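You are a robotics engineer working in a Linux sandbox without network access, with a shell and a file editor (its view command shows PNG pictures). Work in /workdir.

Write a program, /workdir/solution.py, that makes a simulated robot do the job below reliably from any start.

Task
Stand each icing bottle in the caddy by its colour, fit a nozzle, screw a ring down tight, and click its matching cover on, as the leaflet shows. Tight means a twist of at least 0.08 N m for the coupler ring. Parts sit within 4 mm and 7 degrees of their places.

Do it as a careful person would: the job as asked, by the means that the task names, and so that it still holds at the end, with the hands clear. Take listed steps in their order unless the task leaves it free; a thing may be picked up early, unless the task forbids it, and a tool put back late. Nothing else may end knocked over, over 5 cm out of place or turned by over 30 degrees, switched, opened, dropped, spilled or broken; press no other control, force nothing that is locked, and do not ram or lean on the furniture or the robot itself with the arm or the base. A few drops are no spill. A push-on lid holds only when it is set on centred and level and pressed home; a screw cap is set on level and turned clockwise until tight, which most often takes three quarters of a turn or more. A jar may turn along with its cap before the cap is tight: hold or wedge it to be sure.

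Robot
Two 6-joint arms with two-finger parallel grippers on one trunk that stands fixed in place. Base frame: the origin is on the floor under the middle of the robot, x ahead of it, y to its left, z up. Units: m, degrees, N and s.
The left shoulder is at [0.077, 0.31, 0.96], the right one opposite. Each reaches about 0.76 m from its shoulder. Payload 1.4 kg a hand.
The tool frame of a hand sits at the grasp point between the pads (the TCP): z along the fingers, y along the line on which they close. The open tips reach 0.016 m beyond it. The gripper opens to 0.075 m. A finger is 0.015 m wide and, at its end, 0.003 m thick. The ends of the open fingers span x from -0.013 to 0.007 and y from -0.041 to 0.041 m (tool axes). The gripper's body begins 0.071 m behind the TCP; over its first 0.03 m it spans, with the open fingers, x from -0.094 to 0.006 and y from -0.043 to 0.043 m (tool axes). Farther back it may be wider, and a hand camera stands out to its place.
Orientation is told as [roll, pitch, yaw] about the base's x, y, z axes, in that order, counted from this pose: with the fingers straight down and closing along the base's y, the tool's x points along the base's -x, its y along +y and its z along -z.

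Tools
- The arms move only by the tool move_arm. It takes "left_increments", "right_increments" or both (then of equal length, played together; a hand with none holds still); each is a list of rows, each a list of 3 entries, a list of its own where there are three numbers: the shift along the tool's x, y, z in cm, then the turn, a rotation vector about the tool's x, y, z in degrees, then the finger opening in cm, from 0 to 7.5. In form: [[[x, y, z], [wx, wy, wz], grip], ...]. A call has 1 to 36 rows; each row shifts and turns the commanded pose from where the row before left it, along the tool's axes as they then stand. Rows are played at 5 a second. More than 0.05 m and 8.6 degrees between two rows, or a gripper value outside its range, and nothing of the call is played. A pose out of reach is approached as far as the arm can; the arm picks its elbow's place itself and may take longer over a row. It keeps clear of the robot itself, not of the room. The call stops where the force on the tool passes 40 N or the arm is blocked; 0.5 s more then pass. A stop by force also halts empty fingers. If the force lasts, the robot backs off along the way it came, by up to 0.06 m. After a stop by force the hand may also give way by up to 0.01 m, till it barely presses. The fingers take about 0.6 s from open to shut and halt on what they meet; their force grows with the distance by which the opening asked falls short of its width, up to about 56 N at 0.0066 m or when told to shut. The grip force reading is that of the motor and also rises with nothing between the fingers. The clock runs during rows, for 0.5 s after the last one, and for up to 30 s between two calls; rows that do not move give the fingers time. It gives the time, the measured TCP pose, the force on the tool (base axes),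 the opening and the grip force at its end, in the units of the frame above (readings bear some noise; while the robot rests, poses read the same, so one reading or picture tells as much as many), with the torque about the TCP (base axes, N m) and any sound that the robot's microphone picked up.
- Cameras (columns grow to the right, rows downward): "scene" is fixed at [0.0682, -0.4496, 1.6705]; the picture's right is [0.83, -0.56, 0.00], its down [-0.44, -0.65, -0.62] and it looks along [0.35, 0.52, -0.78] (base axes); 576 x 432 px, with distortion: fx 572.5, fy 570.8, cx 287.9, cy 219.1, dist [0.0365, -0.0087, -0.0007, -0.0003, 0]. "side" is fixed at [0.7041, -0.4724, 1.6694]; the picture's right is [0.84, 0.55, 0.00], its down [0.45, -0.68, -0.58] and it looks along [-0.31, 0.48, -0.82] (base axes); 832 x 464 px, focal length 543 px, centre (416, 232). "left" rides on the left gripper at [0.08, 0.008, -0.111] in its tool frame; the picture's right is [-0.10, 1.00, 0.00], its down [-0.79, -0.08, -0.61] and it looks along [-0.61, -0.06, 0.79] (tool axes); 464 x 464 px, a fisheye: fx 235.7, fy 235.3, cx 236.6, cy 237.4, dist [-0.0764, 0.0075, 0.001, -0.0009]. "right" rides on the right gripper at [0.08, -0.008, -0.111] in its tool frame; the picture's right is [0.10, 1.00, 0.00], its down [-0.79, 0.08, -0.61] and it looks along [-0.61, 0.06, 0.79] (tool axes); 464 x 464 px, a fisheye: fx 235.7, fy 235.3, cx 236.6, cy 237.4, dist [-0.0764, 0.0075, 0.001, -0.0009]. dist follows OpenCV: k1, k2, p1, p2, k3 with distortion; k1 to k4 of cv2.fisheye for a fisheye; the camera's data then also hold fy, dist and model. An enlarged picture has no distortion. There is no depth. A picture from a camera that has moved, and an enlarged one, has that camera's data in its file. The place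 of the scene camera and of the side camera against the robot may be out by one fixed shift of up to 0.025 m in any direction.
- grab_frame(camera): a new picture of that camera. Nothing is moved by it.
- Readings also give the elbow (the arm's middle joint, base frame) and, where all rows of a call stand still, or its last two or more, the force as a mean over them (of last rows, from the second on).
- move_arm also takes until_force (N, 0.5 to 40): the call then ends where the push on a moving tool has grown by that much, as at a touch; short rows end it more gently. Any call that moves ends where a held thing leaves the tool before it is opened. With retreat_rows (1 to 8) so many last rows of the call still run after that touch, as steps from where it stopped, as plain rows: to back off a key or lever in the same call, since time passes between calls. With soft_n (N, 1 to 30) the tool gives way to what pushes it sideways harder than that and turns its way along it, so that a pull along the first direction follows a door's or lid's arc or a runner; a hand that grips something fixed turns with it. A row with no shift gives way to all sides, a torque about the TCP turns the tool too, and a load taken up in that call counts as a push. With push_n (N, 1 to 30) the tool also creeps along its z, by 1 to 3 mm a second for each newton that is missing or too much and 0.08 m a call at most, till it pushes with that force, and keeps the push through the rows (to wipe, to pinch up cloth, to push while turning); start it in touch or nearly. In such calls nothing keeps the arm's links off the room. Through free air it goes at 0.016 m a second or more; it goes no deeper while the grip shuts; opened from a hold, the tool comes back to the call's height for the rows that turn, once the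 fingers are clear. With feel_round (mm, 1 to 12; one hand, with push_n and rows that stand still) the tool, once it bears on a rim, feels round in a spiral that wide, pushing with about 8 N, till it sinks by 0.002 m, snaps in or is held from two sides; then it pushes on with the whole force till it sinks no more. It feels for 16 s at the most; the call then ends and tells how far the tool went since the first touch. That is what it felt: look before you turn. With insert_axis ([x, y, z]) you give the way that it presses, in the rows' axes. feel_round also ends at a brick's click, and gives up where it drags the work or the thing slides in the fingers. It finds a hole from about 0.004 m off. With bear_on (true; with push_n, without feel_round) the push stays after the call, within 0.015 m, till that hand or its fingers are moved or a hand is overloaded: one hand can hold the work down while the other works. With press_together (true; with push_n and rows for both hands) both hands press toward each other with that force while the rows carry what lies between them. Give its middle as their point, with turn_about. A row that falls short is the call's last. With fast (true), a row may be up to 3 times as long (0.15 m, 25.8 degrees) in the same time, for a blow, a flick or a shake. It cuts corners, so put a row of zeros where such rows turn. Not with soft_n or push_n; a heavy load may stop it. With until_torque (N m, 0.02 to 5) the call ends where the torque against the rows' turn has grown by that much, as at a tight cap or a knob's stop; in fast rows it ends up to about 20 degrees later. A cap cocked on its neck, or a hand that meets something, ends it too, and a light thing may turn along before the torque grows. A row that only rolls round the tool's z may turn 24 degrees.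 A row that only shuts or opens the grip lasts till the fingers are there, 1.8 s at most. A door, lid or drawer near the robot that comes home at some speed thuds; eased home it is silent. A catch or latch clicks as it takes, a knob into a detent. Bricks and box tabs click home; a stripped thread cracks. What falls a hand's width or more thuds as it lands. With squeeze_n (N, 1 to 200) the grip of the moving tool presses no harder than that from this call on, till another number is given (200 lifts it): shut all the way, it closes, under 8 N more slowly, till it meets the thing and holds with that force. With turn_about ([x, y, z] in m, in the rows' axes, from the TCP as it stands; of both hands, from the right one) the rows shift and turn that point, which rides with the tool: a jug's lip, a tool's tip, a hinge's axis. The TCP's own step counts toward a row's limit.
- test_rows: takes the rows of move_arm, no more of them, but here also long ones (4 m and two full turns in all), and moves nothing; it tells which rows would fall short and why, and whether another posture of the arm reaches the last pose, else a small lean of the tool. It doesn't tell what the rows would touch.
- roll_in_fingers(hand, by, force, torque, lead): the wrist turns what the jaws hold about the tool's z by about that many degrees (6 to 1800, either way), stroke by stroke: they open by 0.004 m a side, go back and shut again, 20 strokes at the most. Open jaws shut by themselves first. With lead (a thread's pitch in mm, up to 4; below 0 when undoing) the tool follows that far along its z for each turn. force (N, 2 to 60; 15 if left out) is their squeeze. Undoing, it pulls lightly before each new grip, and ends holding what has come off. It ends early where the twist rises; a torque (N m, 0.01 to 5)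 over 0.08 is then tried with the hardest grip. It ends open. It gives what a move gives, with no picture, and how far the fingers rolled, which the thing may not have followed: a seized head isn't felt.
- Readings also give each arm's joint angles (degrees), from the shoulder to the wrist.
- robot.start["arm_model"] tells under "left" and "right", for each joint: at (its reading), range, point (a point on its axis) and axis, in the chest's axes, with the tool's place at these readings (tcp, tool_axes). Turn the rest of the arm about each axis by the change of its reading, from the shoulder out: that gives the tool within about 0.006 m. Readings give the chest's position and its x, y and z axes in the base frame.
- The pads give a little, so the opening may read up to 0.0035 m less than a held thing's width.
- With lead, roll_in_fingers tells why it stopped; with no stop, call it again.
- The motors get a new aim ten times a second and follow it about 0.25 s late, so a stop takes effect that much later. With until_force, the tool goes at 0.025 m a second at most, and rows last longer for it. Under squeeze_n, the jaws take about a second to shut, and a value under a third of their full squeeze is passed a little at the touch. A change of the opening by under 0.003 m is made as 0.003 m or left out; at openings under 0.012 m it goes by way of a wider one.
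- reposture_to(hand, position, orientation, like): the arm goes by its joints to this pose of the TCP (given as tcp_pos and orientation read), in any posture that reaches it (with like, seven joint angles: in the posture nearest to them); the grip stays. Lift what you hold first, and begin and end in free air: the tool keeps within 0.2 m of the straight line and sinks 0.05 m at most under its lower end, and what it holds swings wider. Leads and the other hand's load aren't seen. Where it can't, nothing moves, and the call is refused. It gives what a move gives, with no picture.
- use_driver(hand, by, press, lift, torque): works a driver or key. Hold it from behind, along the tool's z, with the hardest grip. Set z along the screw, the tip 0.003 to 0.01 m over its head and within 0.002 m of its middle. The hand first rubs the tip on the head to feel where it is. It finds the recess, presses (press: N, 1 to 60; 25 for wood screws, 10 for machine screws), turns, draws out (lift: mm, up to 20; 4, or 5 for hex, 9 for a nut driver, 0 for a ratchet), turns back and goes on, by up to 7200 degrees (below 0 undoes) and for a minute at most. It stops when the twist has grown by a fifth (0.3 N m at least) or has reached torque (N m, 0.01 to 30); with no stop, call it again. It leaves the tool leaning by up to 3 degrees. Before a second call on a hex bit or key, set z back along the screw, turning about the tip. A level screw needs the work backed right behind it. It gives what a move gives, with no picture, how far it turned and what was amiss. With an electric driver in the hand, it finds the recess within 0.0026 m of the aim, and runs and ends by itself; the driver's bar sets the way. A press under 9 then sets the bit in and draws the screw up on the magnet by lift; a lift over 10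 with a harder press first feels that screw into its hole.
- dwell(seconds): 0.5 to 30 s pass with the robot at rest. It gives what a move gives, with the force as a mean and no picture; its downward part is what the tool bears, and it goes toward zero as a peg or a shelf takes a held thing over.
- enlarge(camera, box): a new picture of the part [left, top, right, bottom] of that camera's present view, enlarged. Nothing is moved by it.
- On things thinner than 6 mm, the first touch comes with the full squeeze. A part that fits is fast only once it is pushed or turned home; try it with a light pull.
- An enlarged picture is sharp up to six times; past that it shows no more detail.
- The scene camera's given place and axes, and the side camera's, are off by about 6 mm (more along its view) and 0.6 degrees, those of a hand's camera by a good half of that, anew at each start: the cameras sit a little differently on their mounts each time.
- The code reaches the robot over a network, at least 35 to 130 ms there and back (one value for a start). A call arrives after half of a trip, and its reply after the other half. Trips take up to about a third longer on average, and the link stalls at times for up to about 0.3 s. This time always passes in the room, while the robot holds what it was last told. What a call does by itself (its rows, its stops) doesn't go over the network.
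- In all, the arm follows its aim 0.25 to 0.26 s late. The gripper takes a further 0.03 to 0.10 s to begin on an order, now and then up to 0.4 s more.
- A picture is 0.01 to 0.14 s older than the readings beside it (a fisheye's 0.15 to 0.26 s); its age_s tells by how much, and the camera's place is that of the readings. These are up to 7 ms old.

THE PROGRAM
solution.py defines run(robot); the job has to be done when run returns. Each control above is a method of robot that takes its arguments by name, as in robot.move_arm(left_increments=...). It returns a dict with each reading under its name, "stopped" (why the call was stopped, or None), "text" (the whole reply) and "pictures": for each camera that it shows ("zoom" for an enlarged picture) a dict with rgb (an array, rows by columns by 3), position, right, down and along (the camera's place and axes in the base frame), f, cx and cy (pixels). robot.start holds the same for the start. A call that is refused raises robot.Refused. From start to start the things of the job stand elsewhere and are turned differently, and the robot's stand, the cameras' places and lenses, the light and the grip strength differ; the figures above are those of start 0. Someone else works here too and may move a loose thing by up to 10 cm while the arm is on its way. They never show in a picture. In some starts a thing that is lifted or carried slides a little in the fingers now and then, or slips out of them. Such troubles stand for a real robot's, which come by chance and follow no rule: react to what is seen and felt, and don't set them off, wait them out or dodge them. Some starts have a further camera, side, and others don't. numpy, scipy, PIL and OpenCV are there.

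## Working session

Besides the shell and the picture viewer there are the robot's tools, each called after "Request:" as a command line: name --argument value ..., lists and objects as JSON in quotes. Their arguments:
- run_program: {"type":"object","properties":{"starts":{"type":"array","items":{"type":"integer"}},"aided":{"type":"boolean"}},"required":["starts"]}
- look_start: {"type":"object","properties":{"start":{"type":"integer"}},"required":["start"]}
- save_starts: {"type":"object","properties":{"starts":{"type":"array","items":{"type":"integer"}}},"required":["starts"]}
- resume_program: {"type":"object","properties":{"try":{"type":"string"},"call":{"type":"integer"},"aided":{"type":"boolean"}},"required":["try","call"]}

Start 0 reads:
clock: 0.0
left_tcp_pos: [0.2695, 0.4489, 0.9619]
left_orientation: [0.3, 0.4, 0.3]
left_force: [0.6, 0.2, 0.7]
left_wrist_torque: [0.05, 0.0, 0.01]
left_opening: 0.075
left_gripper_force: 0.0
left_joint angles: [-30.2, 5.1, 0.0, 103.4, 71.7, 90.4, -29.9]
left_elbow: [0.0979, 0.3219, 1.2229]
right_tcp_pos: [0.2512, -0.4765, 0.9641]
right_orientation: [-0.3, 0.2, -0.2]
right_force: [0.2, -0.6, 0.0]
right_wrist_torque: [-0.03, 0.0, 0.01]
right_opening: 0.075
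right_gripper_force: 0.2
right_joint angles: [-36.7, 4.9, 0.0, 103.1, 72.0, 90.4, -36.5]
right_elbow: [0.0941, -0.325, 1.2229]
chest position: [-0.0, -0.0001, 0.9601]
chest axes: [[1.0, 0.0, 0.0], [0.0, 1.0, 0.0], [0.0, 0.0, 1.0]]
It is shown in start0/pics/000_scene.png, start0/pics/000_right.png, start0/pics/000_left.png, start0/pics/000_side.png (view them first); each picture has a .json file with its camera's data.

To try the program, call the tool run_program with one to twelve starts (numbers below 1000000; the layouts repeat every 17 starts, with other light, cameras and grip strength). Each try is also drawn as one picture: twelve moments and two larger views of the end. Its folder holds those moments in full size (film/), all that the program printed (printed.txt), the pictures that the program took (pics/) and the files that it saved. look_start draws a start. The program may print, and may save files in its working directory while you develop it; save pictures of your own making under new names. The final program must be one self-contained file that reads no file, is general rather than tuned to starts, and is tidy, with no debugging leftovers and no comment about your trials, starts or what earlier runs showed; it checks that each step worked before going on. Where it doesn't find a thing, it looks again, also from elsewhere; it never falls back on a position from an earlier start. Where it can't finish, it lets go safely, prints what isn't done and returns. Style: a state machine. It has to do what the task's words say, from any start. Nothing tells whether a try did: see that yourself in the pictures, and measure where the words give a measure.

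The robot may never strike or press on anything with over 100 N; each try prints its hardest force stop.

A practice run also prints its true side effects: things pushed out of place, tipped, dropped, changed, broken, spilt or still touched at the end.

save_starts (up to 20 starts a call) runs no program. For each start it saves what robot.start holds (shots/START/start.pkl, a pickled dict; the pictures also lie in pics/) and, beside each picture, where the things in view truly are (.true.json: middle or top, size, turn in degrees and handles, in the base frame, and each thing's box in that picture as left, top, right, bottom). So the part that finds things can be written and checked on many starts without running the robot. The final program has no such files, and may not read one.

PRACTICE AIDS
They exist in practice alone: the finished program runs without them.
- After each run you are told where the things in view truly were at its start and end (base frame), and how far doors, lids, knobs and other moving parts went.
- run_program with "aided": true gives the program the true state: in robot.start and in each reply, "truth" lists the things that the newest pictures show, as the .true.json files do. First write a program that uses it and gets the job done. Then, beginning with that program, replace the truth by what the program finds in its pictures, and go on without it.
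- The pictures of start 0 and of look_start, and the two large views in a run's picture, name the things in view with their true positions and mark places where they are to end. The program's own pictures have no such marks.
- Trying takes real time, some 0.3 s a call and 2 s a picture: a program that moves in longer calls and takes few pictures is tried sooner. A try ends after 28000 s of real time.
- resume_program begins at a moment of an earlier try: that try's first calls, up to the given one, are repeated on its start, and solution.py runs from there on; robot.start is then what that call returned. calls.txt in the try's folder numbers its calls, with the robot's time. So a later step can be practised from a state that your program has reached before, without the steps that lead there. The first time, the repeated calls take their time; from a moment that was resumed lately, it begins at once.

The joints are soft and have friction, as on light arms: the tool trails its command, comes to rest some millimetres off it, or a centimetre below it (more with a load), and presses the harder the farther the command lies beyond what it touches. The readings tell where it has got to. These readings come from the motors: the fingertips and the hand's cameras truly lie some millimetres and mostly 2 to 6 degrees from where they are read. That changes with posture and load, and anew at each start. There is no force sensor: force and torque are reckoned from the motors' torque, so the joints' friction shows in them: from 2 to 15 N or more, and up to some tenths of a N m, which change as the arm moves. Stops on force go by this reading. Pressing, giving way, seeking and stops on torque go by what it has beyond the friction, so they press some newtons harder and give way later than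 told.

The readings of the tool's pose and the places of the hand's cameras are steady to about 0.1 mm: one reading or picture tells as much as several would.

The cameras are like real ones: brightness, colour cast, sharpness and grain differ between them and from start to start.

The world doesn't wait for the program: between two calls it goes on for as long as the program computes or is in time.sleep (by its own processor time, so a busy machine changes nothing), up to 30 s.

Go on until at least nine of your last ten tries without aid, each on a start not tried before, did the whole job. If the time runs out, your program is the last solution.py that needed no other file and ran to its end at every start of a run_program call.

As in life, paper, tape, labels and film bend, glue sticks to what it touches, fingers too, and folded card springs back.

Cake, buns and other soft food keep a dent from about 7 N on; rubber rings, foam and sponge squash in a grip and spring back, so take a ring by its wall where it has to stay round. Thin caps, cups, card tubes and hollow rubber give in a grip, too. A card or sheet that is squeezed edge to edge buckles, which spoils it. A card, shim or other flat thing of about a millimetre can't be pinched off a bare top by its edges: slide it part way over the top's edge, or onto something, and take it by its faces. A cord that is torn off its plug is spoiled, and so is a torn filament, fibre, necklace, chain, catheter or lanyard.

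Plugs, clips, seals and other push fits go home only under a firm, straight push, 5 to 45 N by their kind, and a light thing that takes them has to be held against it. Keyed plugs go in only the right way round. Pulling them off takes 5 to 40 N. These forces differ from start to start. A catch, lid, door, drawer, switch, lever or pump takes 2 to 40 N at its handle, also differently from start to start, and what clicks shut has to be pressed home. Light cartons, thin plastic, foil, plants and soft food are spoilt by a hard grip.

```bash
cd /workdir; ls -laR . | head -60; nproc; free -g; python3 -V; python3 -c "import cv2, scipy, numpy; print(cv2.__version__, scipy.__version__, numpy.__version__)"; pip list 2>/dev/null
```

```text
.:
total 16
drwxr-xr-x  4 agent agent 4096 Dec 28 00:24 .
drwxr-xr-x 22 root  root  4096 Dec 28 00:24 ..
drwxr-xr-x  2 agent agent 4096 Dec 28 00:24 pics
drwxr-xr-x  3 agent agent 4096 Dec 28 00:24 start0

./pics:
total 8
drwxr-xr-x 2 agent agent 4096 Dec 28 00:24 .
drwxr-xr-x 4 agent agent 4096 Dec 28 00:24 ..

./start0:
total 12
drwxr-xr-x 3 agent agent 4096 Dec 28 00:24 .
drwxr-xr-x 4 agent agent 4096 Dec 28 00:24 ..
drwxr-xr-x 2 agent agent 4096 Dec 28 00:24 pics

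./start0/pics:
total 1544
drwxr-xr-x 2 agent agent   4096 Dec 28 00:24 .
drwxr-xr-x 3 agent agent   4096 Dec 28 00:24 ..
-rw-r--r-- 1 agent agent    273 Jan  1  1970 000_left.json
-rw-r--r-- 1 agent agent 277277 Jan  1  1970 000_left.png
-rw-r--r-- 1 agent agent    274 Jan  1  1970 000_right.json
-rw-r--r-- 1 agent agent 296279 Jan  1  1970 000_right.png
-rw-r--r-- 1 agent agent    279 Jan  1  1970 000_scene.json
-rw-r--r-- 1 agent agent 345124 Jan  1  1970 000_scene.png
-rw-r--r-- 1 agent agent    197 Jan  1  1970 000_side.json
-rw-r--r-- 1 agent agent 629668 Jan  1  1970 000_side.png
2
               total        used        free      shared  buff/cache   available
Mem:               3           0           3           0           0           3
Swap:              0           0           0
Python 3.13.15
4.12.0 1.16.1 2.3.5
```

View /workdir/start0/pics/000_scene.png

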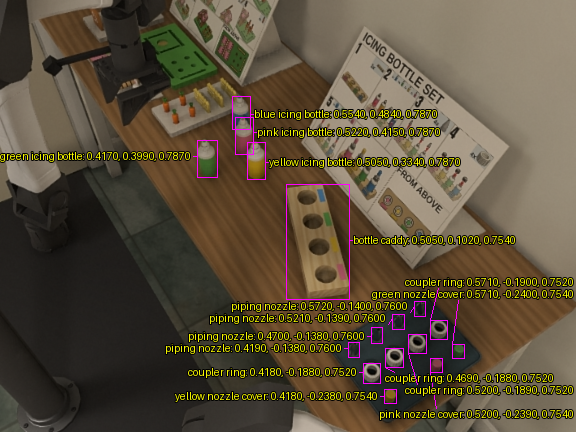

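View /workdir/start0/pics/000_side.png

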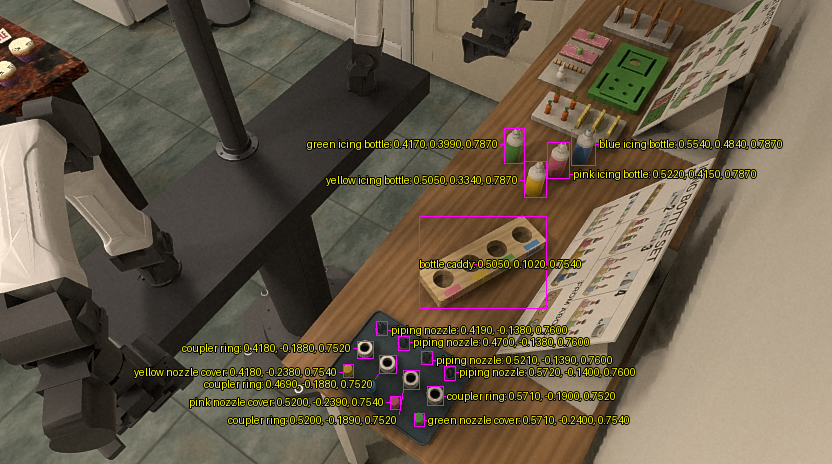

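View /workdir/start0/pics/000_left.png

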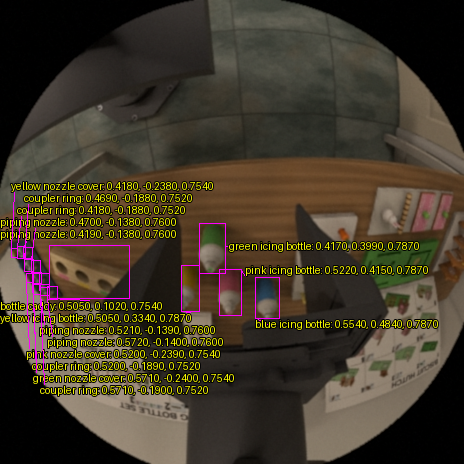

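View /workdir/start0/pics/000_right.png

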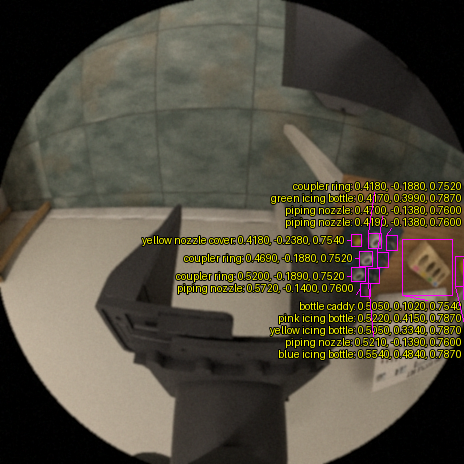

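Request:
save_starts --starts '[0,1,2,3,4,5,6,7,8,9,10,11,12,13,14,15,16]'

```text
shots/0: start.pkl, pics/000_scene.true.json, pics/000_right.true.json, pics/000_left.true.json, pics/000_side.true.json
shots/1: start.pkl, pics/000_scene.true.json, pics/000_right.true.json, pics/000_left.true.json, pics/000_side.true.json
shots/2: start.pkl, pics/000_scene.true.json, pics/000_right.true.json, pics/000_left.true.json, pics/000_side.true.json
shots/3: start.pkl, pics/000_scene.true.json, pics/000_right.true.json, pics/000_left.true.json, pics/000_side.true.json
shots/4: start.pkl, pics/000_scene.true.json, pics/000_right.true.json, pics/000_left.true.json, pics/000_side.true.json
shots/5: start.pkl, pics/000_scene.true.json, pics/000_right.true.json, pics/000_left.true.json, pics/000_side.true.json
shots/6: start.pkl, pics/000_scene.true.json, pics/000_right.true.json, pics/000_left.true.json, pics/000_side.true.json
shots/7: start.pkl, pics/000_scene.true.json, pics/000_right.true.json, pics/000_left.true.json, pics/000_side.true.json
shots/8: start.pkl, pics/000_scene.true.json, pics/000_right.true.json, pics/000_left.true.json, pics/000_side.true.json
shots/9: start.pkl, pics/000_scene.true.json, pics/000_right.true.json, pics/000_left.true.json, pics/000_side.true.json
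shots/10: start.pkl, pics/000_scene.true.json, pics/000_right.true.json, pics/000_left.true.json, pics/000_side.true.json
shots/11: start.pkl, pics/000_scene.true.json, pics/000_right.true.json, pics/000_left.true.json, pics/000_side.true.json
shots/12: start.pkl, pics/000_scene.true.json, pics/000_right.true.json, pics/000_left.true.json, pics/000_side.true.json
shots/13: start.pkl, pics/000_scene.true.json, pics/000_right.true.json, pics/000_left.true.json, pics/000_side.true.json
shots/14: start.pkl, pics/000_scene.true.json, pics/000_right.true.json, pics/000_left.true.json, pics/000_side.true.json
shots/15: start.pkl, pics/000_scene.true.json, pics/000_right.true.json, pics/000_left.true.json, pics/000_side.true.json
shots/16: start.pkl, pics/000_scene.true.json, pics/000_right.true.json, pics/000_left.true.json, pics/000_side.true.json
```

```bash
cd /workdir; cat start0/pics/*.json; ls -R shots | head -40
```

```text
{"position": [0.1895, 0.4564, 1.0725], "right": [0.0903, 0.9959, 0.0051], "down": [0.7916, -0.0748, 0.6065], "along": [0.6043, -0.0508, -0.7951], "f": 235.7, "cx": 236.6, "cy": 237.4, "fy": 235.3, "dist": [-0.0764, 0.0075, 0.001, -0.0009], "model": "fisheye", "age_s": 0.2}{"position": [0.1708, -0.4838, 1.0753], "right": [-0.0946, 0.9955, -0.0041], "down": [0.789, 0.0775, 0.6095], "along": [0.607, 0.0543, -0.7928], "f": 235.7, "cx": 236.6, "cy": 237.4, "fy": 235.3, "dist": [-0.0764, 0.0075, 0.001, -0.0009], "model": "fisheye", "age_s": 0.217}{"position": [0.0682, -0.4496, 1.6705], "right": [0.8269, -0.5624, 0.0], "down": [-0.4392, -0.6456, -0.6247], "along": [0.3514, 0.5166, -0.7808], "f": 572.5, "cx": 287.9, "cy": 219.1, "fy": 570.8, "dist": [0.0365, -0.0087, -0.0007, -0.0003, 0], "model": "radial", "age_s": 0.044}{"position": [0.7041, -0.4724, 1.6694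], "right": [0.8383, 0.5451, 0.0], "down": [0.4452, -0.6846, -0.5772], "along": [-0.3146, 0.4839, -0.8166], "f": 543.2, "cx": 416.0, "cy": 232.0, "age_s": 0.03}shots:
0
1
10
11
12
13
14
15
16
2
3
4
5
6
7
8
9

shots/0:
pics
start.pkl

shots/0/pics:
000_left.json
000_left.png
000_left.true.json
000_right.json
000_right.png
000_right.true.json
000_scene.json
000_scene.png
000_scene.true.json
000_side.json
000_side.png
000_side.true.json

shots/1:
pics
start.pkl
```

```bash
cd /workdir; python3 -c "
import pickle, json
s=pickle.load(open('shots/0/start.pkl','rb'))
for k,v in s.items():
    if k=='pictures':
        for c,p in v.items(): print(c,{kk:(vv if kk!='rgb' else vv.shape) for kk,vv in p.items()})
    else: print(k,':',v)
"; cat shots/0/pics/000_scene.true.json
```

```text
stopped : None
text : clock: 0.0
left_tcp_pos: [0.2695, 0.4489, 0.9619]
left_orientation: [0.3, 0.4, 0.3]
left_force: [0.6, 0.2, 0.7]
left_wrist_torque: [0.05, 0.0, 0.01]
left_opening: 0.075
left_gripper_force: 0.0
left_joint angles: [-30.2, 5.1, 0.0, 103.4, 71.7, 90.4, -29.9]
left_elbow: [0.0979, 0.3219, 1.2229]
right_tcp_pos: [0.2512, -0.4765, 0.9641]
right_orientation: [-0.3, 0.2, -0.2]
right_force: [0.2, -0.6, 0.0]
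right_wrist_torque: [-0.03, 0.0, 0.01]
right_opening: 0.075
right_gripper_force: 0.2
right_joint angles: [-36.7, 4.9, 0.0, 103.1, 72.0, 90.4, -36.5]
right_elbow: [0.0941, -0.325, 1.2229]
chest position: [-0.0, -0.0001, 0.9601]
chest axes: [[1.0, 0.0, 0.0], [0.0, 1.0, 0.0], [0.0, 0.0, 1.0]]
clock : 0.0
left_tcp_pos : [0.2695, 0.4489, 0.9619]
left_orientation : [0.3, 0.4, 0.3]
left_force : [0.6, 0.2, 0.7]
left_wrist_torque : [0.05, 0.0, 0.01]
left_opening : 0.075
left_gripper_force : 0.0
left_joint angles : [-30.2, 5.1, 0.0, 103.4, 71.7, 90.4, -29.9]
left_elbow : [0.0979, 0.3219, 1.2229]
right_tcp_pos : [0.2512, -0.4765, 0.9641]
right_orientation : [-0.3, 0.2, -0.2]
right_force : [0.2, -0.6, 0.0]
right_wrist_torque : [-0.03, 0.0, 0.01]
right_opening : 0.075
right_gripper_force : 0.2
right_joint angles : [-36.7, 4.9, 0.0, 103.1, 72.0, 90.4, -36.5]
right_elbow : [0.0941, -0.325, 1.2229]
chest position : [-0.0, -0.0001, 0.9601]
chest axes : [[1.0, 0.0, 0.0], [0.0, 1.0, 0.0], [0.0, 0.0, 1.0]]
scene {'position': array([ 0.0682, -0.4496,  1.6705]), 'right': array([ 0.8269, -0.5624,  0.    ]), 'down': array([-0.4392, -0.6456, -0.6247]), 'along': array([ 0.3514,  0.5166, -0.7808]), 'f': 572.5, 'cx': 287.9, 'cy': 219.1, 'fy': 570.8, 'dist': array([ 0.0365, -0.0087, -0.0007, -0.0003,  0.    ]), 'model': 'radial', 'age_s': 0.044, 'rgb': (432, 576, 3)}
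right {'position': array([ 0.1708, -0.4838,  1.0753]), 'right': array([-0.0946,  0.9955, -0.0041]), 'down': array([0.789 , 0.0775, 0.6095]), 'along': array([ 0.607 ,  0.0543, -0.7928]), 'f': 235.7, 'cx': 236.6, 'cy': 237.4, 'fy': 235.3, 'dist': array([-0.0764,  0.0075,  0.001 , -0.0009]), 'model': 'fisheye', 'age_s': 0.217, 'rgb': (464, 464, 3)}
left {'position': array([0.1895, 0.4564, 1.0725]), 'right': array([0.0903, 0.9959, 0.0051]), 'down': array([ 0.7916, -0.0748,  0.6065]), 'along': array([ 0.6043, -0.0508, -0.7951]), 'f': 235.7, 'cx': 236.6, 'cy': 237.4, 'fy': 235.3, 'dist': array([-0.0764,  0.0075,  0.001 , -0.0009]), 'model': 'fisheye', 'age_s': 0.2, 'rgb': (464, 464, 3)}
side {'position': array([ 0.7041, -0.4724,  1.6694]), 'right': array([0.8383, 0.5451, 0.    ]), 'down': array([ 0.4452, -0.6846, -0.5772]), 'along': array([-0.3146,  0.4839, -0.8166]), 'f': 543.2, 'cx': 416.0, 'cy': 232.0, 'age_s': 0.03, 'rgb': (464, 832, 3)}
arm_model : {'left': {'at': [-30.21, 5.14, 0.0, 103.4, 71.65, 90.44, -29.88], 'range': [[-148.0, 173.0], [-88.0, 118.0], [0.0, 0.0], [2.0, 175.0], [-88.0, 88.0], [2.0, 178.0], [-118.0, 118.0]], 'point': [[0.06, 0.3, -0.0409], [0.0773, 0.31, 0.0], [0.0773, 0.31, 0.0], [0.0977, 0.3219, 0.2629], [0.315, 0.4484, 0.2419], [0.3489, 0.4682, 0.1678], [0.3145, 0.4485, 0.1326]], 'axis': [[0.0, 0.0, -1.0], [-0.5032, 0.8642, 0.0], [0.0, 0.0, 0.0], [-0.5032, 0.8642, 0.0], [-0.5032, 0.8642, 0.0], [0.8642, 0.5032, -0.0034], [0.0068, -0.005, 1.0]], 'slides': [False, False, False, False, False, False, False], 'tcp': [0.2696, 0.4489, 0.0019], 'tool_axes': [[-1.0, -0.0058, 0.0068], [-0.0057, 1.0, 0.0051], [-0.0068, 0.005, -1.0]]}, 'right': {'at': [-36.75, 4.88, 0.0, 103.13, 71.95, 90.36, -36.5], 'range': [[-148.0, 173.0], [-88.0, 118.0], [0.0, 0.0], [2.0, 175.0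], [-88.0, 88.0], [2.0, 178.0], [-118.0, 118.0]], 'point': [[0.06, -0.3, -0.0409], [0.076, -0.3119, 0.0], [0.076, -0.3119, 0.0], [0.094, -0.3254, 0.263], [0.2956, -0.4759, 0.2444], [0.3273, -0.4995, 0.1704], [0.2955, -0.4761, 0.1351]], 'axis': [[0.0, 0.0, 1.0], [0.5983, 0.8013, 0.0], [0.0, 0.0, 0.0], [0.5983, 0.8013, 0.0], [0.5983, 0.8013, 0.0], [-0.8013, 0.5983, -0.0007], [-0.0032, -0.0055, -1.0]], 'slides': [False, False, False, False, False, False, False], 'tcp': [0.2511, -0.4766, 0.0042], 'tool_axes': [[-1.0, 0.0043, 0.0031], [0.0043, 1.0, -0.0055], [-0.0032, -0.0055, -1.0]]}}
{"time_s": 0.0, "things": [{"name": "bottle caddy", "centre": [0.505, 0.102, 0.754], "size": [0.266, 0.08, 0.028], "yaw": 66.0, "tilt": 0, "foot_top_z": [0.74, 0.768], "box": [286, 184, 349, 299]}, {"name": "pink icing bottle", "centre": [0.522, 0.415, 0.787], "size": [0.038, 0.038, 0.094], "yaw": 156.0, "tilt": 0, "foot_top_z": [0.74, 0.834], "box": [235, 117, 253, 154]}, {"name": "piping nozzle", "centre": [0.419, -0.138, 0.76], "size": [0.02, 0.02, 0.032], "yaw": -91.0, "tilt": 0, "foot_top_z": [0.744, 0.776], "box": [348, 342, 359, 357]}, {"name": "yellow icing bottle", "centre": [0.505, 0.334, 0.787], "size": [0.038, 0.038, 0.094], "yaw": 104.0, "tilt": 0, "foot_top_z": [0.74, 0.834], "box": [247, 142, 265, 179]}, {"name": "piping nozzle", "centre": [0.47, -0.138, 0.76], "size": [0.02, 0.02, 0.032], "yaw": -91.0, "tilt": 0, "foot_top_z": [0.744, 0.776], "box": [371, 327, 382, 343]}, {"name": "green icing bottle", "centre": [0.417, 0.399, 0.787], "size": [0.038, 0.038, 0.094], "yaw": -15.0, "tilt": 0, "foot_top_z": [0.74, 0.834], "box": [197, 140, 217, 177]}, {"name": "piping nozzle", "centre": [0.521, -0.139, 0.76], "size": [0.02, 0.02, 0.032], "yaw": -91.0, "tilt": 0, "foot_top_z": [0.744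, 0.776], "box": [392, 314, 404, 329]}, {"name": "blue icing bottle", "centre": [0.554, 0.484, 0.787], "size": [0.038, 0.038, 0.094], "yaw": -73.0, "tilt": 0, "foot_top_z": [0.74, 0.834], "box": [232, 96, 250, 129]}, {"name": "piping nozzle", "centre": [0.572, -0.14, 0.76], "size": [0.02, 0.02, 0.032], "yaw": -91.0, "tilt": 0, "foot_top_z": [0.744, 0.776], "box": [414, 301, 425, 316]}, {"name": "coupler ring", "centre": [0.418, -0.188, 0.752], "size": [0.029, 0.029, 0.016], "yaw": -91.0, "tilt": 0, "foot_top_z": [0.744, 0.76], "box": [363, 363, 380, 383]}, {"name": "pink nozzle cover", "centre": [0.52, -0.239, 0.754], "size": [0.017, 0.017, 0.02], "yaw": -91.0, "tilt": 0, "foot_top_z": [0.744, 0.764], "box": [430, 358, 442, 372]}, {"name": "coupler ring", "centre": [0.469, -0.188, 0.752], "size": [0.029, 0.029, 0.016], "yaw": -91.0, "tilt": 0, "foot_top_z": [0.744, 0.76], "box": [385, 348, 403, 367]}, {"name": "yellow nozzle cover", "centre": [0.418, -0.238, 0.754], "size": [0.017, 0.017, 0.02], "yaw": -91.0, "tilt": 0, "foot_top_z": [0.744, 0.764], "box": [384, 389, 396, 403]}, {"name": "coupler ring", "centre": [0.52, -0.189, 0.752], "size": [0.029, 0.029, 0.016], "yaw": -91.0, "tilt": 0, "foot_top_z": [0.744, 0.76], "box": [408, 334, 426, 353]}, {"name": "green nozzle cover", "centre": [0.571, -0.24, 0.754], "size": [0.017, 0.017, 0.02], "yaw": -91.0, "tilt": 0, "foot_top_z": [0.744, 0.764], "box": [452, 344, 464, 358]}, {"name": "coupler ring", "centre": [0.571, -0.19, 0.752], "size": [0.029, 0.029, 0.016], "yaw": -91.0, "tilt": 0, "foot_top_z": [0.744, 0.76], "box": [430, 320, 447, 339]}]}
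```

```bash
cd /workdir; mkdir -p dev view; cat > dev/summ.py <<'E'
import pickle, json, glob, numpy as np, cv2, sys
def truth(s):
    T={}
    out=[]
    for f in sorted(glob.glob(f'shots/{s}/pics/*.true.json')):
        for t in json.load(open(f))['things']:
            k=(t['name'],tuple(t['centre']))
            if k not in T: T[k]=t; out.append(t)
    return out
if __name__=='__main__':
  ims=[]
  for s in range(17):
    st=pickle.load(open(f'shots/{s}/start.pkl','rb'))
    print('==',s,list(st['pictures']),st['pictures']['scene']['position'],st['pictures']['scene']['along'],st['left_tcp_pos'],st['right_tcp_pos'],st['chest position'])
    for t in sorted(truth(s),key=lambda t:t['name'].split()[-1]):
        print('   ',t['name'],t['centre'],t['size'],t['yaw'],t['foot_top_z'],{k:v for k,v in t.items() if k not in('name','centre','size','yaw','tilt','foot_top_z','box')} or '')
E
python3 dev/summ.py | head -100; python3 dev/summ.py | grep -E "==|caddy"
```

```text
== 0 ['scene', 'right', 'left', 'side'] [ 0.0682 -0.4496  1.6705] [ 0.3514  0.5166 -0.7808] [0.2695, 0.4489, 0.9619] [0.2512, -0.4765, 0.9641] [-0.0, -0.0001, 0.9601]
    pink icing bottle [0.522, 0.415, 0.787] [0.038, 0.038, 0.094] 156.0 [0.74, 0.834] 
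    yellow icing bottle [0.505, 0.334, 0.787] [0.038, 0.038, 0.094] 104.0 [0.74, 0.834] 
    green icing bottle [0.417, 0.399, 0.787] [0.038, 0.038, 0.094] -15.0 [0.74, 0.834] 
    blue icing bottle [0.554, 0.484, 0.787] [0.038, 0.038, 0.094] -73.0 [0.74, 0.834] 
    bottle caddy [0.505, 0.102, 0.754] [0.266, 0.08, 0.028] 66.0 [0.74, 0.768] 
    pink nozzle cover [0.52, -0.239, 0.754] [0.017, 0.017, 0.02] -91.0 [0.744, 0.764] 
    yellow nozzle cover [0.418, -0.238, 0.754] [0.017, 0.017, 0.02] -91.0 [0.744, 0.764] 
    green nozzle cover [0.571, -0.24, 0.754] [0.017, 0.017, 0.02] -91.0 [0.744, 0.764] 
    piping nozzle [0.419, -0.138, 0.76] [0.02, 0.02, 0.032] -91.0 [0.744, 0.776] 
    piping nozzle [0.47, -0.138, 0.76] [0.02, 0.02, 0.032] -91.0 [0.744, 0.776] 
    piping nozzle [0.521, -0.139, 0.76] [0.02, 0.02, 0.032] -91.0 [0.744, 0.776] 
    piping nozzle [0.572, -0.14, 0.76] [0.02, 0.02, 0.032] -91.0 [0.744, 0.776] 
    coupler ring [0.418, -0.188, 0.752] [0.029, 0.029, 0.016] -91.0 [0.744, 0.76] 
    coupler ring [0.469, -0.188, 0.752] [0.029, 0.029, 0.016] -91.0 [0.744, 0.76] 
    coupler ring [0.52, -0.189, 0.752] [0.029, 0.029, 0.016] -91.0 [0.744, 0.76] 
    coupler ring [0.571, -0.19, 0.752] [0.029, 0.029, 0.016] -91.0 [0.744, 0.76] 
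== 1 ['scene', 'right', 'left', 'side'] [0.5008 0.1081 1.7195] [-0.3089 -0.0094 -0.9511] [0.3229, 0.083, 0.9637] [0.2963, -0.1539, 0.9934] [0.0, -0.0, 0.96]
    pink icing bottle [0.246, 0.415, 0.787] [0.038, 0.038, 0.094] 135.0 [0.74, 0.834] 
    yellow icing bottle [0.312, 0.24, 0.787] [0.038, 0.038, 0.094] 68.0 [0.74, 0.834] 
    green icing bottle [0.209, 0.348, 0.787] [0.038, 0.038, 0.094] 68.0 [0.74, 0.834] 
    blue icing bottle [0.379, 0.396, 0.787] [0.038, 0.038, 0.094] -51.0 [0.74, 0.834] 
    bottle caddy [0.421, 0.087, 0.754] [0.266, 0.08, 0.028] -91.0 [0.74, 0.768] 
    pink nozzle cover [0.349, -0.221, 0.754] [0.017, 0.017, 0.02] -102.0 [0.744, 0.764] 
    yellow nozzle cover [0.249, -0.199, 0.754] [0.017, 0.017, 0.02] -102.0 [0.744, 0.764] 
    green nozzle cover [0.398, -0.232, 0.754] [0.017, 0.017, 0.02] -102.0 [0.744, 0.764] 
    piping nozzle [0.27, -0.102, 0.76] [0.02, 0.02, 0.032] -102.0 [0.744, 0.776] 
    piping nozzle [0.32, -0.113, 0.76] [0.02, 0.02, 0.032] -102.0 [0.744, 0.776] 
    piping nozzle [0.37, -0.123, 0.76] [0.02, 0.02, 0.032] -102.0 [0.744, 0.776] 
    piping nozzle [0.42, -0.134, 0.76] [0.02, 0.02, 0.032] -102.0 [0.744, 0.776] 
    coupler ring [0.26, -0.151, 0.752] [0.029, 0.029, 0.016] -102.0 [0.744, 0.76] 
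    coupler ring [0.309, -0.161, 0.752] [0.029, 0.029, 0.016] -102.0 [0.744, 0.76] 
    coupler ring [0.359, -0.172, 0.752] [0.029, 0.029, 0.016] -102.0 [0.744, 0.76] 
    coupler ring [0.409, -0.183, 0.752] [0.029, 0.029, 0.016] -102.0 [0.744, 0.76] 
== 2 ['scene', 'right', 'left', 'side'] [0.1774 0.2022 1.7862] [ 0.2472 -0.1369 -0.9592] [0.321, 0.0924, 0.9633] [0.2545, -0.4676, 0.9619] [0.0001, 0.0001, 0.9598]
    pink icing bottle [0.356, 0.444, 0.787] [0.038, 0.038, 0.094] 150.0 [0.74, 0.834] 
    yellow icing bottle [0.449, 0.283, 0.787] [0.038, 0.038, 0.094] -168.0 [0.74, 0.834] 
    green icing bottle [0.405, 0.204, 0.787] [0.038, 0.038, 0.094] 80.0 [0.74, 0.834] 
    blue icing bottle [0.453, 0.412, 0.787] [0.038, 0.038, 0.094] 97.0 [0.74, 0.834] 
    bottle caddy [0.542, 0.113, 0.754] [0.266, 0.08, 0.028] -85.0 [0.74, 0.768] 
    pink nozzle cover [0.59, -0.193, 0.754] [0.017, 0.017, 0.02] -72.0 [0.744, 0.764] 
    yellow nozzle cover [0.493, -0.224, 0.754] [0.017, 0.017, 0.02] -72.0 [0.744, 0.764] 
    green nozzle cover [0.638, -0.177, 0.754] [0.017, 0.017, 0.02] -72.0 [0.744, 0.764] 
    piping nozzle [0.462, -0.129, 0.76] [0.02, 0.02, 0.032] -72.0 [0.744, 0.776] 
    piping nozzle [0.511, -0.113, 0.76] [0.02, 0.02, 0.032] -72.0 [0.744, 0.776] 
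    piping nozzle [0.559, -0.098, 0.76] [0.02, 0.02, 0.032] -72.0 [0.744, 0.776] 
    piping nozzle [0.608, -0.082, 0.76] [0.02, 0.02, 0.032] -72.0 [0.744, 0.776] 
    coupler ring [0.478, -0.177, 0.752] [0.029, 0.029, 0.016] -72.0 [0.744, 0.76] 
    coupler ring [0.526, -0.161, 0.752] [0.029, 0.029, 0.016] -72.0 [0.744, 0.76] 
    coupler ring [0.575, -0.145, 0.752] [0.029, 0.029, 0.016] -72.0 [0.744, 0.76] 
    coupler ring [0.623, -0.13, 0.752] [0.029, 0.029, 0.016] -72.0 [0.744, 0.76] 
== 3 ['scene', 'right', 'left', 'side'] [0.1112 0.2134 1.743 ] [ 0.2139 -0.2571 -0.9424] [0.2627, 0.0797, 0.9866] [0.2309, -0.493, 0.9961] [-0.0001, -0.0, 0.96]
    pink icing bottle [0.329, 0.368, 0.787] [0.038, 0.038, 0.094] -178.0 [0.74, 0.834] 
    yellow icing bottle [0.378, 0.251, 0.787] [0.038, 0.038, 0.094] -86.0 [0.74, 0.834] 
    green icing bottle [0.392, 0.382, 0.787] [0.038, 0.038, 0.094] 115.0 [0.74, 0.834] 
    blue icing bottle [0.47, 0.249, 0.787] [0.038, 0.038, 0.094] 79.0 [0.74, 0.834] 
    bottle caddy [0.482, 0.063, 0.754] [0.266, 0.08, 0.028] -75.0 [0.74, 0.768] 
    pink nozzle cover [0.461, -0.278, 0.754] [0.017, 0.017, 0.02] -97.0 [0.744, 0.764] 
    yellow nozzle cover [0.359, -0.265, 0.754] [0.017, 0.017, 0.02] -97.0 [0.744, 0.764] 
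    green nozzle cover [0.511, -0.284, 0.754] [0.017, 0.017, 0.02] -97.0 [0.744, 0.764] 
    piping nozzle [0.372, -0.166, 0.76] [0.02, 0.02, 0.032] -97.0 [0.744, 0.776] 
    piping nozzle [0.423, -0.172, 0.76] [0.02, 0.02, 0.032] -97.0 [0.744, 0.776] 
    piping nozzle [0.473, -0.179, 0.76] [0.02, 0.02, 0.032] -97.0 [0.744, 0.776] 
    piping nozzle [0.524, -0.185, 0.76] [0.02, 0.02, 0.032] -97.0 [0.744, 0.776] 
    coupler ring [0.366, -0.215, 0.752] [0.029, 0.029, 0.016] -97.0 [0.744, 0.76] 
    coupler ring [0.416, -0.222, 0.752] [0.029, 0.029, 0.016] -97.0 [0.744, 0.76] 
    coupler ring [0.467, -0.228, 0.752] [0.029, 0.029, 0.016] -97.0 [0.744, 0.76] 
    coupler ring [0.518, -0.235, 0.752] [0.029, 0.029, 0.016] -97.0 [0.744, 0.76] 
== 4 ['scene', 'right', 'left', 'side'] [1.4750e-01 5.0000e-04 1.7424e+00] [ 0.2062 -0.0114 -0.9784] [0.2724, 0.0324, 0.9631] [0.3054, -0.2954, 1.0173] [0.0001, -0.0, 0.9599]
    pink icing bottle [0.509, 0.334, 0.787] [0.038, 0.038, 0.094] 8.0 [0.74, 0.834] 
    yellow icing bottle [0.514, 0.191, 0.787] [0.038, 0.038, 0.094] 64.0 [0.74, 0.834] 
    green icing bottle [0.383, 0.212, 0.787] [0.038, 0.038, 0.094] 92.0 [0.74, 0.834] 
    blue icing bottle [0.535, 0.258, 0.787] [0.038, 0.038, 0.094] 146.0 [0.74, 0.834] 
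    bottle caddy [0.513, -0.008, 0.754] [0.266, 0.08, 0.028] -85.0 [0.74, 0.768] 
    pink nozzle cover [0.42, -0.309, 0.754] [0.017, 0.017, 0.02] -92.0 [0.744, 0.764] 
    yellow nozzle cover [0.318, -0.306, 0.754] [0.017, 0.017, 0.02] -92.0 [0.744, 0.764] 
    green nozzle cover [0.471, -0.31, 0.754] [0.017, 0.017, 0.02] -92.0 [0.744, 0.764] 
    piping nozzle [0.321, -0.206, 0.76] [0.02, 0.02, 0.032] -92.0 [0.744, 0.776] 
    piping nozzle [0.372, -0.207, 0.76] [0.02, 0.02, 0.032] -92.0 [0.744, 0.776] 
    piping nozzle [0.423, -0.209, 0.76] [0.02, 0.02, 0.032] -92.0 [0.744, 0.776] 
    piping nozzle [0.474, -0.21, 0.76] [0.02, 0.02, 0.032] -92.0 [0.744, 0.776] 
    coupler ring [0.319, -0.256, 0.752] [0.029, 0.029, 0.016] -92.0 [0.744, 0.76] 
    coupler ring [0.37, -0.257, 0.752] [0.029, 0.029, 0.016] -92.0 [0.744, 0.76] 
    coupler ring [0.421, -0.259, 0.752] [0.029, 0.029, 0.016] -92.0 [0.744, 0.76] 
    coupler ring [0.472, -0.26, 0.752] [0.029, 0.029, 0.016] -92.0 [0.744, 0.76] 
== 5 ['scene', 'right', 'left', 'side'] [ 0.0834 -0.4592  1.6164] [ 0.3324  0.5979 -0.7294] [0.2435, 0.4808, 0.9625] [0.2751, -0.4417, 0.9604] [0.0001, 0.0003, 0.9602]
    pink icing bottle [0.484, 0.457, 0.787] [0.038, 0.038, 0.094] -160.0 [0.74, 0.834] 
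    yellow icing bottle [0.525, 0.378, 0.787] [0.038, 0.038, 0.094] -109.0 [0.74, 0.834] 
    green icing bottle [0.38, 0.138, 0.787] [0.038, 0.038, 0.094] 165.0 [0.74, 0.834] 
    blue icing bottle [0.694, 0.395, 0.787] [0.038, 0.038, 0.094] -10.0 [0.74, 0.834] 
    bottle caddy [0.527, 0.159, 0.754] [0.266, 0.08, 0.028] -94.0 [0.74, 0.768] 
    pink nozzle cover [0.487, -0.142, 0.754] [0.017, 0.017, 0.02] -97.0 [0.744, 0.764] 
    yellow nozzle cover [0.385, -0.13, 0.754] [0.017, 0.017, 0.02] -97.0 [0.744, 0.764] 
    green nozzle cover [0.537, -0.148, 0.754] [0.017, 0.017, 0.02] -97.0 [0.744, 0.764] 
    piping nozzle [0.397, -0.031, 0.76] [0.02, 0.02, 0.032] -97.0 [0.744, 0.776] 
    piping nozzle [0.448, -0.037, 0.76] [0.02, 0.02, 0.032] -97.0 [0.744, 0.776] 
    piping nozzle [0.498, -0.043, 0.76] [0.02, 0.02, 0.032] -97.0 [0.744, 0.776] 
    piping nozzle [0.549, -0.049, 0.76] [0.02, 0.02, 0.032] -97.0 [0.744, 0.776] 
    coupler ring [0.391, -0.081, 0.752] [0.029, 0.029, 0.016] -97.0 [0.744, 0.76] 
    coupler ring [0.442, -0.087, 0.752] [0.029, 0.029, 0.016] -97.0 [0.744, 0.76] 
== 0 ['scene', 'right', 'left', 'side'] [ 0.0682 -0.4496  1.6705] [ 0.3514  0.5166 -0.7808] [0.2695, 0.4489, 0.9619] [0.2512, -0.4765, 0.9641] [-0.0, -0.0001, 0.9601]
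    bottle caddy [0.505, 0.102, 0.754] [0.266, 0.08, 0.028] 66.0 [0.74, 0.768] 
== 1 ['scene', 'right', 'left', 'side'] [0.5008 0.1081 1.7195] [-0.3089 -0.0094 -0.9511] [0.3229, 0.083, 0.9637] [0.2963, -0.1539, 0.9934] [0.0, -0.0, 0.96]
    bottle caddy [0.421, 0.087, 0.754] [0.266, 0.08, 0.028] -91.0 [0.74, 0.768] 
== 2 ['scene', 'right', 'left', 'side'] [0.1774 0.2022 1.7862] [ 0.2472 -0.1369 -0.9592] [0.321, 0.0924, 0.9633] [0.2545, -0.4676, 0.9619] [0.0001, 0.0001, 0.9598]
    bottle caddy [0.542, 0.113, 0.754] [0.266, 0.08, 0.028] -85.0 [0.74, 0.768] 
== 3 ['scene', 'right', 'left', 'side'] [0.1112 0.2134 1.743 ] [ 0.2139 -0.2571 -0.9424] [0.2627, 0.0797, 0.9866] [0.2309, -0.493, 0.9961] [-0.0001, -0.0, 0.96]
    bottle caddy [0.482, 0.063, 0.754] [0.266, 0.08, 0.028] -75.0 [0.74, 0.768] 
== 4 ['scene', 'right', 'left', 'side'] [1.4750e-01 5.0000e-04 1.7424e+00] [ 0.2062 -0.0114 -0.9784] [0.2724, 0.0324, 0.9631] [0.3054, -0.2954, 1.0173] [0.0001, -0.0, 0.9599]
    bottle caddy [0.513, -0.008, 0.754] [0.266, 0.08, 0.028] -85.0 [0.74, 0.768] 
== 5 ['scene', 'right', 'left', 'side'] [ 0.0834 -0.4592  1.6164] [ 0.3324  0.5979 -0.7294] [0.2435, 0.4808, 0.9625] [0.2751, -0.4417, 0.9604] [0.0001, 0.0003, 0.9602]
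    bottle caddy [0.527, 0.159, 0.754] [0.266, 0.08, 0.028] -94.0 [0.74, 0.768] 
== 6 ['scene', 'right', 'left', 'side'] [ 0.0803 -0.561   1.6242] [ 0.3386  0.5157 -0.787 ] [0.2993, 0.3962, 0.9611] [0.2051, -0.5151, 0.963] [-0.0, 0.0, 0.9599]
    bottle caddy [0.612, -0.049, 0.754] [0.266, 0.08, 0.028] -85.0 [0.74, 0.768] 
== 7 ['scene', 'right', 'left', 'side'] [ 0.3987 -0.764   1.5191] [ 0.009   0.7575 -0.6527] [0.2677, 0.0531, 0.9879] [0.2302, -0.4924, 0.9929] [0.0001, 0.0, 0.96]
    bottle caddy [0.479, 0.049, 0.754] [0.266, 0.08, 0.028] -83.0 [0.74, 0.768] 
== 8 ['scene', 'right', 'left', 'side'] [0.5375 0.6481 1.444 ] [-0.2323 -0.6514 -0.7223] [0.2741, -0.0053, 0.9634] [0.3497, -0.3013, 0.9635] [-0.0, -0.0002, 0.96]
    bottle caddy [0.454, 0.005, 0.754] [0.266, 0.08, 0.028] -90.0 [0.74, 0.768] 
== 9 ['scene', 'right', 'left', 'side'] [ 0.4822 -0.7188  1.5354] [-0.1378  0.7285 -0.671 ] [0.3058, 0.1383, 0.963] [0.2506, -0.4753, 0.9622] [-0.0, 0.0001, 0.96]
    bottle caddy [0.52, 0.085, 0.754] [0.266, 0.08, 0.028] -94.0 [0.74, 0.768] 
== 10 ['scene', 'right', 'left', 'side'] [ 0.4378 -0.8126  1.3779] [ 0.0104  0.8547 -0.5191] [0.3048, 0.1357, 0.9633] [0.2522, -0.4721, 0.9838] [-0.0, -0.0001, 0.9599]
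    bottle caddy [0.538, 0.096, 0.754] [0.266, 0.08, 0.028] -86.0 [0.74, 0.768] 
== 11 ['scene', 'right', 'left', 'side'] [ 0.662  -0.9349  1.3073] [-0.3245  0.8571 -0.4002] [0.3079, 0.127, 0.9852] [0.3655, -0.2065, 0.9633] [0.0001, -0.0001, 0.96]
    bottle caddy [0.514, 0.105, 0.754] [0.266, 0.08, 0.028] -92.0 [0.74, 0.768] 
== 12 ['scene', 'right', 'left', 'side'] [0.091  0.7658 1.3816] [ 0.3554 -0.7309 -0.5827] [0.2624, 0.0797, 1.0063] [0.3489, -0.1848, 0.9634] [-0.0, 0.0002, 0.96]
    bottle caddy [0.436, 0.073, 0.754] [0.266, 0.08, 0.028] -72.0 [0.74, 0.768] 
== 13 ['scene', 'right', 'left', 'side'] [ 0.1046 -0.1049  1.7527] [ 0.2936  0.0632 -0.9538] [0.2742, 0.0028, 0.9633] [0.2765, -0.3472, 0.9628] [-0.0, -0.0001, 0.9602]
    bottle caddy [0.401, -0.05, 0.754] [0.266, 0.08, 0.028] -79.0 [0.74, 0.768] 
== 14 ['scene', 'right', 'left', 'side'] [ 0.6336 -0.5668  1.5151] [-0.2647  0.6102 -0.7467] [0.3227, 0.0859, 0.9634] [0.3356, -0.2083, 0.9629] [0.0, 0.0, 0.96]
    bottle caddy [0.495, 0.028, 0.754] [0.266, 0.08, 0.028] -83.0 [0.74, 0.768] 
== 15 ['scene', 'right', 'left', 'side'] [ 0.3877 -0.9586  1.5621] [ 0.0312  0.8051 -0.5923] [0.324, 0.0854, 0.9629] [0.2953, -0.1558, 1.022] [-0.0001, -0.0, 0.9602]
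    bottle caddy [0.513, 0.039, 0.754] [0.266, 0.08, 0.028] -95.0 [0.74, 0.768] 
== 16 ['scene', 'right', 'left', 'side'] [ 0.5391 -0.5871  1.8853] [-0.2193  0.4718 -0.854 ] [0.2703, 0.0476, 0.9641] [0.3476, -0.1874, 0.9641] [0.0001, 0.0002, 0.9601]
    bottle caddy [0.392, 0.05, 0.754] [0.266, 0.08, 0.028] 62.0 [0.74, 0.768] Traceback (most recent call last):
  File "/workdir/dev/summ.py", line 16, in <module>
    print('   ',t['name'],t['centre'],t['size'],t['yaw'],t['foot_top_z'],{k:v for k,v in t.items() if k not in('name','centre','size','yaw','tilt','foot_top_z','box')} or '')
    ~~~~~^^^^^^^^^^^^^^^^^^^^^^^^^^^^^^^^^^^^^^^^^^^^^^^^^^^^^^^^^^^^^^^^^^^^^^^^^^^^^^^^^^^^^^^^^^^^^^^^^^^^^^^^^^^^^^^^^^^^^^^^^^^^^^^^^^^^^^^^^^^^^^^^^^^^^^^^^^^^^^^^^^^^^
BrokenPipeError: [Errno 32] Broken pipe
```

```bash
cd /workdir; cat > dev/mont.py <<'E'
import pickle, numpy as np, cv2, sys
def mont(ims,cols):
    h=max(i.shape[0] for i in ims); w=max(i.shape[1] for i in ims)
    rows=(len(ims)+cols-1)//cols
    M=np.zeros((rows*h,cols*w,3),np.uint8)
    for k,i in enumerate(ims):
        M[(k//cols)*h:(k//cols)*h+i.shape[0],(k%cols)*w:(k%cols)*w+i.shape[1]]=i
    return M
if __name__=='__main__':
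  for name,rg in (('a',range(0,9)),('b',range(9,17))):
    ims=[]
    for s in rg:
        st=pickle.load(open(f'shots/{s}/start.pkl','rb'))
        i=st['pictures']['scene']['rgb'][...,::-1].copy()
        cv2.putText(i,str(s),(5,25),0,0.9,(0,255,255),2)
        ims.append(i)
    cv2.imwrite(f'view/scenes_{name}.png',mont(ims,3))
E
python3 dev/mont.py
```

```text
(no output)
```

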